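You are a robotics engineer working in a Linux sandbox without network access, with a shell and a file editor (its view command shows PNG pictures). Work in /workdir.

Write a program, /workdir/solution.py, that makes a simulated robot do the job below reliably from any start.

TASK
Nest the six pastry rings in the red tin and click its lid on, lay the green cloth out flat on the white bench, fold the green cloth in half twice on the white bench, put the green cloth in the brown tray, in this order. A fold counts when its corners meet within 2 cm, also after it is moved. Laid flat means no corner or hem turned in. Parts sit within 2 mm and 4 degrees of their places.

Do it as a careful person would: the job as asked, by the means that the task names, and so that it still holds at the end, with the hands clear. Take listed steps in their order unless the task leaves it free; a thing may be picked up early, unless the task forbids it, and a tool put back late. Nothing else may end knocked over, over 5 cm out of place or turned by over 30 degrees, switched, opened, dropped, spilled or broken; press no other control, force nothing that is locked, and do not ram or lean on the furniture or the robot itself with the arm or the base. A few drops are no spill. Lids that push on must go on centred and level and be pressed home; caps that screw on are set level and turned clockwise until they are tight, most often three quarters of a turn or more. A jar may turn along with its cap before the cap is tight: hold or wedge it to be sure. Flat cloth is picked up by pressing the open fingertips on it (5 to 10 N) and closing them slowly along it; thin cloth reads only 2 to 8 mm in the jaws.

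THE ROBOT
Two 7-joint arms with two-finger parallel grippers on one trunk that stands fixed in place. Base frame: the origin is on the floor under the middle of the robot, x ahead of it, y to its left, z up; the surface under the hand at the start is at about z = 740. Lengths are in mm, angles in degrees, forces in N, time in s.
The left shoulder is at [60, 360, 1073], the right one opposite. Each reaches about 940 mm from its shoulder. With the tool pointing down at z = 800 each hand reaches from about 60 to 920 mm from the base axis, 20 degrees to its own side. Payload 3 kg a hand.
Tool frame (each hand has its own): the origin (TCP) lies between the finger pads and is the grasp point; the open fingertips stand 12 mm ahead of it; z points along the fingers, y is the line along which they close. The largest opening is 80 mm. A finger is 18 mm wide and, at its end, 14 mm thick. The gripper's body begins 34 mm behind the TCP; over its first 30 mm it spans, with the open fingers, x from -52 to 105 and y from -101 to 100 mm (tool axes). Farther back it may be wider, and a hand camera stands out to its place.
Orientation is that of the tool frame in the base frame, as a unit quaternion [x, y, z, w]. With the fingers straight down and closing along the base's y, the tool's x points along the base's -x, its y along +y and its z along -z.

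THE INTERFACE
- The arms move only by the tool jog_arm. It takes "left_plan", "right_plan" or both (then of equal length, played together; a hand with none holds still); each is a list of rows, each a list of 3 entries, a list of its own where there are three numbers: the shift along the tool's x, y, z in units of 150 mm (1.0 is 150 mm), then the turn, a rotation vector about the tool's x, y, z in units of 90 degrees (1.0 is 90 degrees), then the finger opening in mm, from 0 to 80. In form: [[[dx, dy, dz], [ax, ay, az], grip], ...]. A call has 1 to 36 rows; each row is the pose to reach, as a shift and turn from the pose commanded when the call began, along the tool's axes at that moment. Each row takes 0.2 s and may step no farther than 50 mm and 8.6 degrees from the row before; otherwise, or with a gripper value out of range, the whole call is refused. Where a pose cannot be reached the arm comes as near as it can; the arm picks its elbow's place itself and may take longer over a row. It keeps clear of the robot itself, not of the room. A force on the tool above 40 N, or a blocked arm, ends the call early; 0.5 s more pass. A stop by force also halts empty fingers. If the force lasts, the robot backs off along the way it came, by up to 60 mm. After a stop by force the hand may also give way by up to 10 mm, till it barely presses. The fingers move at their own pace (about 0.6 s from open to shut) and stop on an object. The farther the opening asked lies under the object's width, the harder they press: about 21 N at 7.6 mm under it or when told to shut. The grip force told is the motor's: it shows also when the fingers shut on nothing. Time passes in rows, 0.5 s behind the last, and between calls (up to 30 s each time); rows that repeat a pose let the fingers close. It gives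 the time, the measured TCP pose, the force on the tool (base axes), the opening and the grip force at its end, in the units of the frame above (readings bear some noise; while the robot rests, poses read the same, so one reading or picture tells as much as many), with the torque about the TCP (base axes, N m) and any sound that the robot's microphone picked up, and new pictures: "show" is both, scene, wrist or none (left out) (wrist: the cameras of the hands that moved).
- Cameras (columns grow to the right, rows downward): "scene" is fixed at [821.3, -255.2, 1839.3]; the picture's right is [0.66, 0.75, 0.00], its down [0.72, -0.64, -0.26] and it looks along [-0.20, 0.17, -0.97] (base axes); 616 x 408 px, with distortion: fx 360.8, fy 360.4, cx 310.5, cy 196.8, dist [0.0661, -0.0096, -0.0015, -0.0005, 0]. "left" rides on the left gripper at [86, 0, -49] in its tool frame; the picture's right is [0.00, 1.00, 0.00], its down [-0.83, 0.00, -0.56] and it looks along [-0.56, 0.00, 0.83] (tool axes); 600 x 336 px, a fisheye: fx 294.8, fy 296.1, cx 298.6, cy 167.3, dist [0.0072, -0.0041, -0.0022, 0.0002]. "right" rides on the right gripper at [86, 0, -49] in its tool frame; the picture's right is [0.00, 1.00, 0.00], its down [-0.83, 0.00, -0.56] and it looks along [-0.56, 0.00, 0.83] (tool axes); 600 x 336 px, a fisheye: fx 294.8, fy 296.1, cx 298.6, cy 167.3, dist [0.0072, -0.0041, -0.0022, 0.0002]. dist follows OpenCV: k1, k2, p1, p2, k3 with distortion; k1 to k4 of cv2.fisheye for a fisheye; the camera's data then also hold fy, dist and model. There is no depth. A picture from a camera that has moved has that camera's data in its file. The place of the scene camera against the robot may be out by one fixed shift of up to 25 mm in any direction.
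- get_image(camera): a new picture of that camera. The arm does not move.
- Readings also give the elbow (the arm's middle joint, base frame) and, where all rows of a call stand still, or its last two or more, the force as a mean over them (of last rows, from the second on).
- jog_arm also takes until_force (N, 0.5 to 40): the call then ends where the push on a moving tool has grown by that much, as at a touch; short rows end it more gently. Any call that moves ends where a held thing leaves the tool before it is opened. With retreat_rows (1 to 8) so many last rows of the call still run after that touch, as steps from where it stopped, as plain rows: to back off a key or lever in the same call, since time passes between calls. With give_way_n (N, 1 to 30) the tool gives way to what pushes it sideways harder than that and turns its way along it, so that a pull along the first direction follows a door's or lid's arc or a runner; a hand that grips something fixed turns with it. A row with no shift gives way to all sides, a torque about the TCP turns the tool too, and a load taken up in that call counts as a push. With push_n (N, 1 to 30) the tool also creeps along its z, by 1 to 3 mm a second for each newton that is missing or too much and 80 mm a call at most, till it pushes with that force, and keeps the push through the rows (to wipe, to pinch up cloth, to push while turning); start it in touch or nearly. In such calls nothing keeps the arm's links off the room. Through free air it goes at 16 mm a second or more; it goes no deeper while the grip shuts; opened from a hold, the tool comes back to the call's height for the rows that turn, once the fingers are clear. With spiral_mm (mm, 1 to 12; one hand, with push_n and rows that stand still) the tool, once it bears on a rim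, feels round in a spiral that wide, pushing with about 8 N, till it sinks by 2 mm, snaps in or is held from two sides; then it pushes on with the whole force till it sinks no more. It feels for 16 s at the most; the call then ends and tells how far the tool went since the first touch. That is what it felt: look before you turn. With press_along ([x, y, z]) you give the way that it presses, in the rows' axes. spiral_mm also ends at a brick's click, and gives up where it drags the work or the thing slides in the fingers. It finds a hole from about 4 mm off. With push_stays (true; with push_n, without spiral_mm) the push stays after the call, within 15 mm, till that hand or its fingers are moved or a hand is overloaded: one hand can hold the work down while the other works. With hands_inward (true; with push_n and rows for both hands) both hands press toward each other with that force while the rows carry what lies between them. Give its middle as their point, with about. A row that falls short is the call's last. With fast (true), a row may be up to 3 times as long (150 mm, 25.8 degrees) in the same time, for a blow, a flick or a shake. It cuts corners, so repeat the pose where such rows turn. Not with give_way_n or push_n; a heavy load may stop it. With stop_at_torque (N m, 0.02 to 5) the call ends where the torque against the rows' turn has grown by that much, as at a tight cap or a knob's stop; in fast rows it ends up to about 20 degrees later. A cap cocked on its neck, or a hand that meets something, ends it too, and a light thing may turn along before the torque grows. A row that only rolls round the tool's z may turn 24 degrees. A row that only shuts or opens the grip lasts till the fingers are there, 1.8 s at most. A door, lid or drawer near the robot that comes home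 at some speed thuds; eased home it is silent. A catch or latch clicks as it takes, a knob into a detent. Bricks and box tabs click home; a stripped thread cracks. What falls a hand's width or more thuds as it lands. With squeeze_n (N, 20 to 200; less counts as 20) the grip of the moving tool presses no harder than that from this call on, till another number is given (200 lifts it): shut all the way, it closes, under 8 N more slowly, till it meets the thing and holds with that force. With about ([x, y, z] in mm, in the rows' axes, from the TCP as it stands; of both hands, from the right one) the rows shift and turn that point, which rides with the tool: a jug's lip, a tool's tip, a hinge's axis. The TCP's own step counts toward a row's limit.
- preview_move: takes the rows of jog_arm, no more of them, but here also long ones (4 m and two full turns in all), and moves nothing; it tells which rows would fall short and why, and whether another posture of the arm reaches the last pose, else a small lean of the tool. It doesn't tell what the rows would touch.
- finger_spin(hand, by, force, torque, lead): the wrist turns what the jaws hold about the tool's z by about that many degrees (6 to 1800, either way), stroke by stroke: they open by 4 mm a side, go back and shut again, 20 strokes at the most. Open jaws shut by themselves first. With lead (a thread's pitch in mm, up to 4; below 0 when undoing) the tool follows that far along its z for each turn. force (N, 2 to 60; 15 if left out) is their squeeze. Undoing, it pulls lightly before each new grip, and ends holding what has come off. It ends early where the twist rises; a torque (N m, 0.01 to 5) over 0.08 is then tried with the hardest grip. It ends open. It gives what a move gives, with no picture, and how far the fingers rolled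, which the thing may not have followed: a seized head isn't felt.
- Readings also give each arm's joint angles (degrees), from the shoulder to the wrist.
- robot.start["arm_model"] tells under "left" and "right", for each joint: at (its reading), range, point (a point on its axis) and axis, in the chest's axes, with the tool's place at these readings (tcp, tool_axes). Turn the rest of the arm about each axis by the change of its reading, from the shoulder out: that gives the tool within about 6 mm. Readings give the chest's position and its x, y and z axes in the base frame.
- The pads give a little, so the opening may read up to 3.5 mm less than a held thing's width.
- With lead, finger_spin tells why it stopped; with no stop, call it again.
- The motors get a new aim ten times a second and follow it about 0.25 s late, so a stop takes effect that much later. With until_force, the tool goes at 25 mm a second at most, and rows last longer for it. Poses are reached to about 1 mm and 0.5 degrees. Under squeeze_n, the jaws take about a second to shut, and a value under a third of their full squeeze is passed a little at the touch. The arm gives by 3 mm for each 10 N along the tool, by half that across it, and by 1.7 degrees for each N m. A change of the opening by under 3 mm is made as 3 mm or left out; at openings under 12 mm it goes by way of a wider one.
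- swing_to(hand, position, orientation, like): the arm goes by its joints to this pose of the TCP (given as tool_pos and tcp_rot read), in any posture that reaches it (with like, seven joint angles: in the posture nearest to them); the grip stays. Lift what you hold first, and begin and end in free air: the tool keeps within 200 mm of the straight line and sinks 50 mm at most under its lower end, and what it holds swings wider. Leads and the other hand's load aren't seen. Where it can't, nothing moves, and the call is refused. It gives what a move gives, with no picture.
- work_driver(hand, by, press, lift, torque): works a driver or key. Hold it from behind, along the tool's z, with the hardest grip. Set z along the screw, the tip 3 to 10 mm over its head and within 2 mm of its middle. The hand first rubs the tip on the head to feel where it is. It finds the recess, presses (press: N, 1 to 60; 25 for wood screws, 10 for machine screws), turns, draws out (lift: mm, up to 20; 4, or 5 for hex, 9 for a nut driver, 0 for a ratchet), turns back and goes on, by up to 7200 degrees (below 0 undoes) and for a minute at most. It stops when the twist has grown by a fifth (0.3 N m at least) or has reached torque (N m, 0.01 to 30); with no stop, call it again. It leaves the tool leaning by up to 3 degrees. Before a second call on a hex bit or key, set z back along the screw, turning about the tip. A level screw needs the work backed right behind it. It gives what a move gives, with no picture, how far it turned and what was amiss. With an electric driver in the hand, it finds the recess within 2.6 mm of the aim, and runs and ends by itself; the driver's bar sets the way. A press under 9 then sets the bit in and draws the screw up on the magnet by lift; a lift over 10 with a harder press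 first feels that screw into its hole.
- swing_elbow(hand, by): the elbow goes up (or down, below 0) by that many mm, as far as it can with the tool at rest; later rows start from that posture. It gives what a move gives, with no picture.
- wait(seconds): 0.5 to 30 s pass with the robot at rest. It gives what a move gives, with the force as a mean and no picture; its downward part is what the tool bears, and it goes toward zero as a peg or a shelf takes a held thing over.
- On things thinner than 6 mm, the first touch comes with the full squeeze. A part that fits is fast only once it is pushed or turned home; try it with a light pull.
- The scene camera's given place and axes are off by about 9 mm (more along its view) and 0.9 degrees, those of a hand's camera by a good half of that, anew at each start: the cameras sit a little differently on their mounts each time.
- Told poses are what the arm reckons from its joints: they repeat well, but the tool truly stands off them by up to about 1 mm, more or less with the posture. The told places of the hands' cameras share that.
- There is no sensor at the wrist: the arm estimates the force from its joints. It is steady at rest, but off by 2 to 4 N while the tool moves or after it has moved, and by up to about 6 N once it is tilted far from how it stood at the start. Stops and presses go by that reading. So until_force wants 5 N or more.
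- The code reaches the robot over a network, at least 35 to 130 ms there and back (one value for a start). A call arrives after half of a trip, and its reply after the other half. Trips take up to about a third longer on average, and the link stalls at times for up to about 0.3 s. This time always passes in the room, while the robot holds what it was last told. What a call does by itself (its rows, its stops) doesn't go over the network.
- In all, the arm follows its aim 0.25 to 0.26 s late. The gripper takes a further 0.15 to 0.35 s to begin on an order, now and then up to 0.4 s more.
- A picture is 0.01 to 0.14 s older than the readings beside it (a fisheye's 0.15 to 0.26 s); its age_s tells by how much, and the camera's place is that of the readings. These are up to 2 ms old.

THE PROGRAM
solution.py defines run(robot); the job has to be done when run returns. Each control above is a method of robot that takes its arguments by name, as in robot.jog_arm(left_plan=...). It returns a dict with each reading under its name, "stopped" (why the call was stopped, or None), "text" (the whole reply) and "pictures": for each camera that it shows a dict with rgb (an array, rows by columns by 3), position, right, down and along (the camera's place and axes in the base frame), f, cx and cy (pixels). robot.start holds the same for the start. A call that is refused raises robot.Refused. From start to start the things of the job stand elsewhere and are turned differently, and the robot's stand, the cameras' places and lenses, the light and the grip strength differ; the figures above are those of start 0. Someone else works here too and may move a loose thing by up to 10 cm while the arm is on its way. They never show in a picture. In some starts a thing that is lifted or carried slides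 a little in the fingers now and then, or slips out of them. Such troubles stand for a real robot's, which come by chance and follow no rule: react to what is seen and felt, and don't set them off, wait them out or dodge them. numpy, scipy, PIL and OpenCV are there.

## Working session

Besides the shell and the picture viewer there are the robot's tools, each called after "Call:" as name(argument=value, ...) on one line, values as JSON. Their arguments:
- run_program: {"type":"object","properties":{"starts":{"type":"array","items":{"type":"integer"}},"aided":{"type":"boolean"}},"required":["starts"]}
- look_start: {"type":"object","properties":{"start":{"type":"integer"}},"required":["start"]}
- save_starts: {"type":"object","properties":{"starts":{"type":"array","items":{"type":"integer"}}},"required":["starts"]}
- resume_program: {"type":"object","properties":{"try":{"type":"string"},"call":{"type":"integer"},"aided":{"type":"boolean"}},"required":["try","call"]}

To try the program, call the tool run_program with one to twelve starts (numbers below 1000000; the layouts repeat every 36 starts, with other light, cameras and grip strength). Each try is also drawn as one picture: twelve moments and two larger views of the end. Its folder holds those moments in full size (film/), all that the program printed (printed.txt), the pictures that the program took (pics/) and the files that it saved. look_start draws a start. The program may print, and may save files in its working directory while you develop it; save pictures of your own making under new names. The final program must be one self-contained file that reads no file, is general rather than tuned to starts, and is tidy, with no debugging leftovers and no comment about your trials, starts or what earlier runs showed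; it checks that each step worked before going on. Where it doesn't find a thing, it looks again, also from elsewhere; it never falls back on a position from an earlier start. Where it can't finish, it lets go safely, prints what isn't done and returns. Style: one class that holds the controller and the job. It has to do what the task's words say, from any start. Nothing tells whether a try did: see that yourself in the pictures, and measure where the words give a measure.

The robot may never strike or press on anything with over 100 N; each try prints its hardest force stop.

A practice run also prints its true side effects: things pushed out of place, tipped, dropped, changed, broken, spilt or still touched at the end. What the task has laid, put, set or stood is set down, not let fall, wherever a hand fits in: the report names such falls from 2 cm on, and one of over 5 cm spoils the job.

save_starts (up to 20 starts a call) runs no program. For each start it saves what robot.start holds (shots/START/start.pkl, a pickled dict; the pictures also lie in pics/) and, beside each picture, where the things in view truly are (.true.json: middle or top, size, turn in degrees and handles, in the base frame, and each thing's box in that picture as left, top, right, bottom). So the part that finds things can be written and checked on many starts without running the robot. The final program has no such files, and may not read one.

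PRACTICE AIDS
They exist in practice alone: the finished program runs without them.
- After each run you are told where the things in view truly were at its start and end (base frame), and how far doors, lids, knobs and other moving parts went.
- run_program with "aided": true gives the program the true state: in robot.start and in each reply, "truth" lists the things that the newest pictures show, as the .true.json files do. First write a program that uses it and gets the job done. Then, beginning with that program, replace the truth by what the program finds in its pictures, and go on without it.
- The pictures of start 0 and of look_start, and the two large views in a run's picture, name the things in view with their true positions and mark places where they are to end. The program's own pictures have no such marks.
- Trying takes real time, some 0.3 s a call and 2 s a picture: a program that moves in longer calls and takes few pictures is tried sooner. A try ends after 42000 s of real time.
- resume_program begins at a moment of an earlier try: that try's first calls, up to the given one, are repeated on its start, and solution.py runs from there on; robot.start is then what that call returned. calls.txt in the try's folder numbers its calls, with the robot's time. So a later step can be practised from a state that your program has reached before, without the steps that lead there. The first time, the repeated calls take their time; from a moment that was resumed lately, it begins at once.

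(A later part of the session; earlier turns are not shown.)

```bash
cd /workdir && cat build.sh && wc -l src/*.py && cat src/10_head.py
```

```text
#!/bin/bash
cd /workdir
if [ -n "$1" ]; then cat src/[1-8]*.py dev/dev.py "$@" > solution.py; else cat src/*.py > solution.py; fi
python3 -m py_compile solution.py && date
   484 src/10_head.py
   359 src/20_cloth_vision.py
   186 src/30_control.py
   458 src/40_rings.py
    91 src/50_room.py
   402 src/60_cloth.py
   186 src/70_fold.py
    30 src/80_job.py
     4 src/90_run.py
  2200 total
"""Nest the pastry rings, close the tin, then spread, fold and stow the cloth.

Lengths are in mm and angles in degrees, in the robot's base frame.  A pose is
[x, y, z, yaw, tilt, roll]: all angles zero is the tool pointing down with its
camera on the robot's side, and a positive tilt raises the camera's side.
"""
from collections import namedtuple
from contextlib import suppress
from itertools import combinations, cycle
from types import SimpleNamespace

import cv2
import numpy as np
from scipy.ndimage import gaussian_filter1d, minimum_filter1d
from scipy.optimize import least_squares
from scipy.spatial.transform import Rotation

LEFT, RIGHT = "left", "right"
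HANDS = (LEFT, RIGHT)
SIDE = {LEFT: 1, RIGHT: -1}
OTHER = {LEFT: RIGHT, RIGHT: LEFT}
DOWN = np.diag([-1.0, 1.0, -1.0])
UP = np.array([0.0, 0.0, 1.0])

BENCH_Z = 740.0
TIP = 12.0                  # fingertips ahead of the TCP
FINGER = 14.0               # the thickness of a fingertip
CAMERA = np.array([86.0, 0.0, -49.0])       # a hand's camera, in its tool frame
TILTS = (0, 10, 19, 27)     # a leaning hand reaches farther
TIN_FLOOR = 3.0
LID_SEAT = 10.0             # the closed lid's lower edge above the bench
KNOB_TOP = 49.0
KNOB = 22.0
PATIENCE = 3000.0           # s, after which no new attempt at the cloth is begun
DEEPEST = 555.0             # how far beyond the bench's near edge a hand stays clear of the wall
SAFE_Z = 880.0              # a hand at this height clears all that lies on the bench

LENGTH, BREADTH = 490.0, 350.0      # of the cloth
DIAGONAL = float(np.hypot(LENGTH, BREADTH))
PRESS_Z = BENCH_Z + TIP     # the TCP when the fingertips touch the bench
CORNER_GRIPS = ((34.0, 46.0), (42.0, 60.0), (56.0, 76.0))   # distances from a corner's tip, and openings
CORNER_DEPTH, CORNER_OPENING = CORNER_GRIPS[0]
INSET = CORNER_DEPTH / np.sqrt(2)       # how far a pinch at a corner is from its hems
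RUN_UP = 95.0               # how far the hands go while the end of a hanging cloth lands
LEAST_GAP = 1.3             # between fingers that hold cloth
RIDGE, RIDGE_OPENING = 52.5, 74.0   # a ridge for a fold is pinched up so far from the hem, with this opening
CURLS = (17.5, -1.0)        # for each fold, what the cloth's curl below the fingers adds when it is ironed open
CREEPS = ((-11, -8), (-11, -6, 0, -17))     # for each fold, how far onward of its aim each layer ends, lowest first
MEETING = 20.0              # how far apart the corners of a fold may lie
CLOSE = 150.0               # the camera's height for a close look at a corner
LEVEL, RISING = (9.0, 4.5), (7.0, 11.0)     # a hand's first and last pitch as it smooths cloth, or opens a flap
HEM_Y = 128.0               # where the open end of the halved cloth is to lie
# For each fold its stages: how far short of their end and how high the hands go, then how widely they look.
PAGE_TURNS = (((((175, 246), (165, 150)), 80), (((108, 118), (48, 58)), 45), (((14, 24),), 45), (((0, 14),), 0)),
              ((((163, 34), (96, 72), (38, 44)), 45), (((6, 24),), 45), (((0, 20),), 0)))
SCOOP_PIN = (28.0, 30.0)    # where the folded cloth is pinned, from its far side and from its right side
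TRAY = (320.0, 250.0)
TRAY_FLOOR_Z, TRAY_RIM_Z = BENCH_Z + 4, BENCH_Z + 30

CELL = 2.0                  # maps of the bench: rows along x, columns along y
MAP_ORIGIN = np.array([150.0, -760.0])
MAP_SHAPE = (460, 720)

# Hue range and least saturation of each colour, after white balance.
COLOURS = {
    "teal": (168, 205, 0.25), "pink": (322, 352, 0.22), "orange": (11, 29, 0.42),
    "yellow": (33, 58, 0.30), "green": (90, 142, 0.17), "purple": (238, 300, 0.17),
    "red": (349, 372, 0.26), "brown": (0, 34, 0.19), "cloth": (115, 182, 0.14),
}
# Colour, radius and height of the round things; for the tin, of its red band.
ROUND = {
    "teal": ("teal", 11.4, 30.0), "pink": ("pink", 14.8, 30.0),
    "orange": ("orange", 18.3, 30.0), "yellow": ("yellow", 21.8, 30.0),
    "green": ("green", 25.3, 30.0), "purple": ("purple", 28.8, 30.0),
    "lid": ("red", 36.4, 28.4), "tin": ("red", 36.1, 10.3),
}
RINGS = ("teal", "pink", "orange", "yellow", "green", "purple")

# Both hands at once: their middle, the heading of the line from the right hand to the left,
# their distance, how far each is turned toward the other, and how far both lean about the line.
Pair = namedtuple("Pair", "x y z line span left_toe right_toe pitch", defaults=(90.0, 90.0, 0.0))


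class Failed(Exception):
    """A step of the job could not be done."""


# ---------------------------------------------------------------- geometry

def unit(v):
    v = np.asarray(v, float)
    return v / np.maximum(np.linalg.norm(v, axis=-1, keepdims=True), 1e-9)


def heading(v):
    return float(np.degrees(np.arctan2(v[1], v[0])))


def direction(angle):
    return np.array([np.cos(np.radians(angle)), np.sin(np.radians(angle))])


def across(v):
    """The plane vector v turned a quarter turn to the left."""
    return np.array([-v[1], v[0]])


def wrap(angle, period=360.0):
    return (angle + period / 2) % period - period / 2


def pose_at(xy, z, yaw=0.0, tilt=0.0, roll=0.0):
    return np.array([xy[0], xy[1], z, yaw, tilt, roll], float)


def raised(pose, z):
    return np.r_[pose[:2], z, pose[3:]]


def shifted(pose, by):
    return pose + np.r_[by, np.zeros(6 - len(by))]


def tool_axes(pose):
    """The tool's axes in the base frame, as columns."""
    (sa, sb, sc), (ca, cb, cc) = np.sin(np.radians(pose[3:])), np.cos(np.radians(pose[3:]))
    return np.array([[ca * cb, ca * sb * sc - sa * cc, ca * sb * cc + sa * sc],
                     [sa * cb, sa * sb * sc + ca * cc, sa * sb * cc - ca * sc],
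                     [-sb, cb * sc, cb * cc]]) @ DOWN


def turned(pose, pivot, angle):
    """A pose leaned by an angle about a level axis through its TCP."""
    turn = Rotation.from_rotvec(np.r_[pivot, 0.0] * angle, degrees=True).as_matrix()
    yaw, tilt, roll = Rotation.from_matrix(turn @ tool_axes(pose) @ DOWN).as_euler("ZYX", degrees=True)
    return np.r_[pose[:3], pose[3] + wrap(yaw - pose[3]), tilt, roll]


def underside(pose):
    """The height of the lowest corner of the gripper's body."""
    body = np.array([[x, y, -34.0] for x in (-52, 105) for y in (-100, 100)])
    return pose[2] + (body @ tool_axes(pose)[2]).min()


# ---------------------------------------------------------------- pictures

def lens_angle(shot, theta):
    k, t2 = shot.dist, theta * theta
    return theta * (1 + t2 * (k[0] + t2 * (k[1] + t2 * (k[2] + t2 * k[3]))))


def project(shot, points):
    """Pixels at which a hand camera sees points."""
    local = (np.asarray(points, float) - shot.eye) @ shot.axes.T
    radial = np.maximum(np.hypot(local[..., 0], local[..., 1]), 1e-9)
    scale = lens_angle(shot, np.minimum(np.arctan2(radial, local[..., 2]), 1.6)) / radial
    return local[..., :2] * scale[..., None] * shot.focal + shot.centre


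def unproject(shot, pixels, z):
    """Where the rays through pixels meet the level z."""
    plane = (np.asarray(pixels, float) - shot.centre) / shot.focal
    seen = np.maximum(np.linalg.norm(plane, axis=-1), 1e-9)
    theta = seen
    for _ in range(4):
        theta = theta + seen - lens_angle(shot, theta)
    rays = np.concatenate([plane * (np.sin(theta) / seen)[..., None],
                           np.cos(theta)[..., None]], axis=-1) @ shot.axes
    return shot.eye + rays * ((z - shot.eye[2]) / np.minimum(rays[..., 2:], -1e-3))


def sample(image, pixels, outside=0.0):
    """An image's values at pixels, interpolated."""
    flat = np.asarray(pixels, np.float32).reshape(-1, 2)
    rows = np.resize(flat, (-(-len(flat) // 512), 512, 2))
    values = cv2.remap(image, rows, None, cv2.INTER_LINEAR,
                       borderMode=cv2.BORDER_CONSTANT, borderValue=outside)
    return values.ravel()[:len(flat)].reshape(np.shape(pixels)[:-1])


def blurred(image, sigma):
    return cv2.GaussianBlur(image, (0, 0), sigma)


def correct_mount(shot, offset):
    """Applies a calibration: the mount's shift and turn, and how far blur moves an edge."""
    shot.eye = shot.told_eye + offset[:3] @ shot.told_axes
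    shot.axes = Rotation.from_rotvec(offset[3:6], degrees=True).as_matrix() @ shot.told_axes
    shot.fringe = offset[6]


def bench_tint(rgb):
    """The colour cast of a picture that shows mostly bench."""
    pixels = rgb[20:240:4, 60:-60:4].reshape(-1, 3).astype(np.float32) + 1
    pixels = pixels[pixels.mean(axis=1) > np.percentile(pixels.mean(axis=1), 55)]
    return np.median(pixels / pixels.mean(axis=1, keepdims=True), axis=0)


def make_shot(picture, hand, pose, gap, tint, offset):
    """A hand camera's picture, white-balanced, with its geometry and blind spots."""
    rgb = blurred(picture["rgb"].astype(np.float32), 0.7) / tint
    hsv = cv2.cvtColor((rgb / 255).astype(np.float32), cv2.COLOR_RGB2HSV)
    light = (picture["rgb"] / (255 * tint)).astype(np.float32) ** 2.2
    shot = SimpleNamespace(
        purity=blurred(np.ptp(light, axis=2), 0.7) * 400,
        hand=hand, pose=pose, hue=hsv[..., 0], saturation=hsv[..., 1],
        chroma=np.ptp(rgb, axis=2).astype(np.float32), grey=rgb.mean(axis=2).astype(np.float32),
        told_eye=np.array(picture["position"], float),
        told_axes=np.array([picture["right"], picture["down"], picture["along"]], float),
        focal=np.array([picture["f"], picture["fy"]]), dist=picture["dist"],
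        centre=np.array([picture["cx"], picture["cy"]]), masks={}, lookups={})
    correct_mount(shot, offset)
    blind = np.zeros(shot.hue.shape, np.uint8)
    for side in (-1, 1):
        finger = np.array([[x, side * (gap / 2 + y), z] for x in (-11, 11)
                           for y, z in ((0, 13), (15, 13), (0, -14), (20, -6), (42, -34))])
        hull = cv2.convexHull(project(shot, pose[:3] + finger @ tool_axes(pose).T).astype(np.int32))
        cv2.fillConvexPoly(blind, hull, 1)
    blind = cv2.dilate(blind, np.ones((3, 3), np.uint8), iterations=5 if offset.any() else 16)
    rows, columns = np.indices(blind.shape)
    blind[np.hypot(columns - shot.centre[0], rows - shot.centre[1]) > 305] = 1
    shot.visible = (1 - blind).astype(np.float32)
    return shot


def colour_mask(shot, colour):
    if colour not in shot.masks:
        low, high, saturation = COLOURS[colour]
        if colour in RINGS and shot.eye[2] > BENCH_Z + 200:     # from afar, thin walls look paler
            saturation *= 0.6
        mask = ((shot.hue - low) % 360 < high - low) & (shot.saturation > saturation)
        shot.masks[colour] = (mask & (shot.chroma > 5)).astype(np.float32)
    return shot.masks[colour]


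def to_cells(xy):
    """Map pixels (column, row) of places on the bench."""
    return ((np.asarray(xy)[..., :2] - MAP_ORIGIN) / CELL)[..., ::-1]


def to_bench(cells):
    return np.asarray(cells, float)[..., ::-1] * CELL + MAP_ORIGIN


def map_of(shot, image, z=BENCH_Z + 2):
    """An image of a shot, laid out on the bench's map."""
    if z not in shot.lookups:
        xy = to_bench(np.indices(MAP_SHAPE)[::-1].transpose(1, 2, 0))
        shot.lookups[z] = project(shot, np.dstack([xy, np.full(MAP_SHAPE, z)])).astype(np.float32)
    return cv2.remap(image, shot.lookups[z], None, cv2.INTER_LINEAR)


def disc(size):
    return cv2.getStructuringElement(cv2.MORPH_ELLIPSE, (size, size))


# ---------------------------------------------------------------- round things

def label(name):
    return name + " ring" if name in RINGS else name


def width(name):
    """How wide a thing is where it is held."""
    return KNOB if name == "lid" else 2 * ROUND[name][1]


def hold_height(name):
    """The TCP above the foot of a held thing."""
    return 47.0 if name == "lid" else 32.0


def close_views(grasp):
    """Poses above a grasp, to either side, from which the camera sees the thing's wall well."""
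    axes = tool_axes(grasp)
    behind = np.linalg.norm((axes @ CAMERA)[:2])
    aside = np.sqrt(max(0.0, (84 + 1.2 * grasp[4]) ** 2 - behind ** 2))
    return [shifted(grasp, side * axes[:, 1] + 48 * UP) for side in {-aside, aside}]


def sight(shot, point):
    """The level direction in which a camera sees a point."""
    return unit((point - shot.eye) * [1, 1, 0])


def cross_bearings(shots, readings, point=None):
    """A vector, and the error along the line of sight that its readings in several shots share."""
    sights = [sight(shot, readings[0] if point is None else point) for shot in shots]
    terms = np.vstack([np.c_[np.eye(3), along] for along in sights])
    solution = np.linalg.lstsq(terms, np.ravel(readings), rcond=None)[0]
    return np.r_[solution[:2], readings[0][2]], solution[3]


def outline(shot, name, foot, axis=UP):
    """Points on a round thing's silhouette, from its foot, and their normals in the picture."""
    _, radius, height = ROUND[name]
    first = unit(np.cross(axis, [0.3, 1.0, 0.7]))
    angles = np.linspace(0, 2 * np.pi, 64, endpoint=False)[:, None]
    radial = np.cos(angles) * first + np.sin(angles) * np.cross(axis, first)
    view = shot.eye - foot
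    along = view @ axis
    facing = radial @ view > radius
    on_foot = facing if along > 0 else ~facing
    on_top = ~facing if along > height else facing
    if 0 < along <= height:
        on_foot = on_top = facing
    if name == "tin":
        on_top = np.zeros_like(facing)
    nested = name in RINGS and abs(foot[2] - BENCH_Z - TIN_FLOOR) < 1e-6
    if nested:                              # the tin hides the lower part of the wall
        on_foot = np.zeros_like(facing)
    points = [radial[on_foot] * radius, radial[on_top] * radius + axis * height]
    tangents = [np.cross(axis, radial[on_foot]), np.cross(axis, radial[on_top])]
    level = view - along * axis
    if np.linalg.norm(level) > radius + 1:
        cosine = radius / np.linalg.norm(level)
        steps = np.arange(17.5 if nested else 2.5, height - 1, 3.0)[:, None]
        for side in (-1, 1):
            edge = cosine * unit(level) + side * np.sqrt(1 - cosine ** 2) * np.cross(axis, unit(level))
            points.append(edge * radius + steps * axis)
            tangents.append(np.tile(axis, (len(steps), 1)))
    points, tangents = np.vstack(points), np.vstack(tangents)
    pixels = project(shot, foot + points)
    normals = unit(project(shot, foot + points + 0.2 * tangents) - pixels)[:, ::-1] * [1, -1]
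    outward = pixels - project(shot, foot + axis * height / 2)
    return points, normals * np.sign((normals * outward).sum(axis=1))[:, None]


def find_edges(shot, name, foot, axis=UP, reach=4.0):
    """Pairs a thing's silhouette with the edges of its colour in the picture."""
    points, normals = outline(shot, name, foot, axis)
    if len(points) < 8:
        return SimpleNamespace(points=points[:0], normals=normals[:0], pixels=normals[:0], seen=0)
    pixels = project(shot, foot + points)
    steps = np.arange(-reach - 3, reach + 3.1, 0.5)
    lines = pixels[:, None] + steps[:, None] * normals[:, None]
    seen = sample(shot.visible, lines[:, [len(steps) // 2 - 6, len(steps) // 2 + 6]]).min(axis=1) > 0.9
    total = np.cumsum(sample(colour_mask(shot, ROUND[name][0]), lines), axis=1)
    drop = (2 * total[:, 4:-4] - total[:, :-8] - total[:, 8:]) / 4
    best = np.argmax(drop - 0.02 * np.abs(steps[4:-4]), axis=1)
    rows = np.arange(len(points))
    chroma = sample(shot.purity, lines)
    window = np.clip(best[:, None] + np.arange(-1, 9), 0, len(steps) - 2)
    fall = np.maximum(chroma[rows[:, None], window] - chroma[rows[:, None], window + 1], 0) ** 2
    shift = ((steps[window] + 0.25) * fall).sum(axis=1) / np.maximum(fall.sum(axis=1), 1e-6)
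    found = pixels + shift[:, None] * normals
    good = seen & (drop[rows, best] > 0.5) & (fall.sum(axis=1) > 0.02) & (sample(shot.visible, found) > 0.9)
    return SimpleNamespace(points=points[good], normals=normals[good], pixels=found[good],
                           seen=int(seen.sum()))


def edge_errors(shot, edges, foot, turn=None):
    points = edges.points if turn is None else edges.points @ turn.T
    return ((project(shot, foot + points) - edges.pixels) * edges.normals).sum(axis=1) + shot.fringe


def fit_round(shot, name, foot, shifts=np.eye(3)[:2], axis=UP, hinges=(), reaches=(6, 3, 2)):
    """Fits a round thing's silhouette; it may shift along `shifts` and turn about `hinges`."""
    foot, count = np.array(foot, float), len(shifts)
    hinges = np.reshape(hinges, (-1, 3))
    # The last unknown swells the silhouette: light and shade move a colour's edge a little.
    stiffness = np.r_[np.full(count + len(hinges), 0.03), 4.0 if count == 3 or name == "tin" else 0.8]

    def turn(x):
        return Rotation.from_rotvec(x[count:-1] @ hinges, degrees=True).as_matrix()

    def errors(x):
        return np.r_[edge_errors(shot, edges, foot + x[:count] @ shifts, turn(x)) + x[-1], stiffness * x]

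    for reach in reaches:
        edges = find_edges(shot, name, foot, axis, reach)
        if len(edges.points) < 10:
            return SimpleNamespace(foot=foot, axis=axis, match=0.0, count=0)
        result = least_squares(errors, np.zeros(len(stiffness)), loss="soft_l1", f_scale=0.4, max_nfev=15)
        foot, axis = foot + result.x[:count] @ shifts, turn(result.x) @ axis
    pixel = np.linalg.norm(foot - shot.eye) / shot.focal[0]
    close = int((np.abs(result.fun[:len(edges.points)]) < max(1.1, 0.55 / pixel)).sum())
    match = close / max(edges.seen, 24) if abs(result.x[-1]) < 1.3 + 0.7 / pixel else 0.0
    return SimpleNamespace(foot=foot, axis=axis, match=match, count=close)


def detect_round(shot, name, z=BENCH_Z):
    """Fits of an upright round thing at the patches of its colour, the best first."""
    colour, radius, height = ROUND[name]
    mask = colour_mask(shot, colour)
    patches = cv2.dilate((mask * shot.visible).astype(np.uint8), np.ones((3, 3), np.uint8))
    _, _, stats, centres = cv2.connectedComponentsWithStats(patches)
    span = np.linspace(-1, 1, 21) * (radius + 15)
    grid = np.stack(np.meshgrid(span, span, [0.0]), axis=-1).reshape(-1, 3)
    fits = []
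    for index in 1 + np.argsort(-stats[1:, cv2.CC_STAT_AREA])[:5]:
        guess = np.r_[unproject(shot, centres[index], z + height / 2)[:2], z]
        if stats[index, cv2.CC_STAT_AREA] < 30 or np.linalg.norm(guess - shot.eye) > 850:
            continue
        points, normals = outline(shot, name, guess)
        if len(points) < 8:
            continue
        pixels = project(shot, guess + grid[:, None] + points[::2])
        margin = max(1.2, 0.6 * (span[1] - span[0]) * shot.focal[0] / np.linalg.norm(guess - shot.eye))
        score = (sample(mask, pixels - margin * normals[::2])
                 * (1 - sample(mask, pixels + margin * normals[::2], 1.0))).sum(axis=1)
        fit = fit_round(shot, name, guess + grid[np.argmax(score)], reaches=(3 * margin + 2, 3, 2))
        if name == "tin" and sample(mask, project(shot, fit.foot + 20 * UP)) > 0.5:
            continue
        if fit.match > 0.45:
            fits.append(fit)
    return sorted(fits, key=lambda fit: -fit.match)


def best_supported(fits):
    """Of fits from several pictures, the one that most agree with; None if there are none."""
    return max(fits, default=None, key=lambda fit: fit.match + sum(
        other.match * other.count for other in fits if np.linalg.norm(other.foot - fit.foot) < 20))


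def centroid(polygon):
    moments = cv2.moments(polygon)
    return np.array([moments["m10"], moments["m01"]]) / max(moments["m00"], 1e-6)


def cover(shot, name, patch, axis, z):
    """How well a ring with this axis, and its middle at this height, can cover a convex patch of a picture."""
    def silhouette(middle):
        foot = middle - axis * ROUND[name][2] / 2
        return cv2.convexHull(project(shot, foot + outline(shot, name, foot, axis)[0]).astype(np.float32))

    middle = unproject(shot, 2 * centroid(patch) - centroid(silhouette(unproject(shot, centroid(patch), z))), z)
    shape = silhouette(middle)
    common = cv2.intersectConvexConvex(patch, shape)[0]
    return SimpleNamespace(middle=middle, axis=axis,
                           match=common / (cv2.contourArea(patch) + cv2.contourArea(shape) - common))


def detect_lying(shot, name, tin):
    """The best fit of a ring that lies on its side, on the bench or in the tin at this place; or None."""
    colour, radius, height = ROUND[name]
    mask = cv2.morphologyEx((colour_mask(shot, colour) * shot.visible).astype(np.uint8), cv2.MORPH_CLOSE, disc(7))
    fits = []
    for contour in cv2.findContours(mask, cv2.RETR_EXTERNAL, cv2.CHAIN_APPROX_SIMPLE)[0]:
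        patch = cv2.convexHull(contour).astype(np.float32)
        middle = unproject(shot, centroid(patch), BENCH_Z + radius)
        if cv2.contourArea(patch) > 150 and np.linalg.norm(middle - shot.eye) < 600:
            floor = BENCH_Z + (TIN_FLOOR + 1.5) * (np.linalg.norm((middle - tin)[:2]) < 30)
            fit = max((cover(shot, name, patch, np.r_[direction(angle), 0.0], floor + radius)
                       for angle in range(0, 180, 4)), key=lambda fit: fit.match)
            if fit.match > max(0.88, cover(shot, name, patch, UP, floor + height / 2).match + 0.07):
                fits.append(fit)
    return max(fits, key=lambda fit: fit.match, default=None)


def hide_round(shot, name, foot, axis):
    """Marks what a round thing covers in a picture as not visible."""
    hull = cv2.convexHull(project(shot, foot + outline(shot, name, foot, axis)[0]).astype(np.int32))
    cv2.fillConvexPoly(shot.visible, hull, 0.0)
    cv2.polylines(shot.visible, [hull], True, 0.0, 5)


def adjust_mounts(shots, places, offsets):
    """Refines the cameras' mounts and the things' places together, from many views."""
    names, hands = list(places), sorted({shot.hand for shot in shots})
    prior = np.tile([0.1] * 3 + [1.0] * 4, len(hands))
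    x = np.r_[np.ravel([offsets[hand] for hand in hands]), np.ravel([places[n][:2] for n in names])]

    def unpack(x):
        mounts = dict(zip(hands, x[:len(prior)].reshape(-1, 7)))
        for shot in shots:
            correct_mount(shot, mounts[shot.hand])
        return mounts, {n: np.r_[xy, BENCH_Z] for n, xy in zip(names, x[len(prior):].reshape(-1, 2))}

    def errors(x):
        feet = unpack(x)[1]
        return np.concatenate([edge_errors(shot, edges, feet[name]) for shot, name, edges in pairs]
                              + [prior * x[:len(prior)], 0.01 * (x - first)])

    for slack in (25, 6):
        feet, pairs, first = unpack(x)[1], [], x.copy()
        for shot in shots:
            for name in names:
                fit = fit_round(shot, name, feet[name], reaches=(12, 4, 2))
                if fit.match > 0.6 and name != "tin" and np.linalg.norm(fit.foot - feet[name]) < slack:
                    pairs.append((shot, name, find_edges(shot, name, fit.foot, reach=2)))
        result = least_squares(errors, x, loss="soft_l1", f_scale=0.5, max_nfev=30, x_scale="jac")
        x = result.x
    return unpack(x)
```

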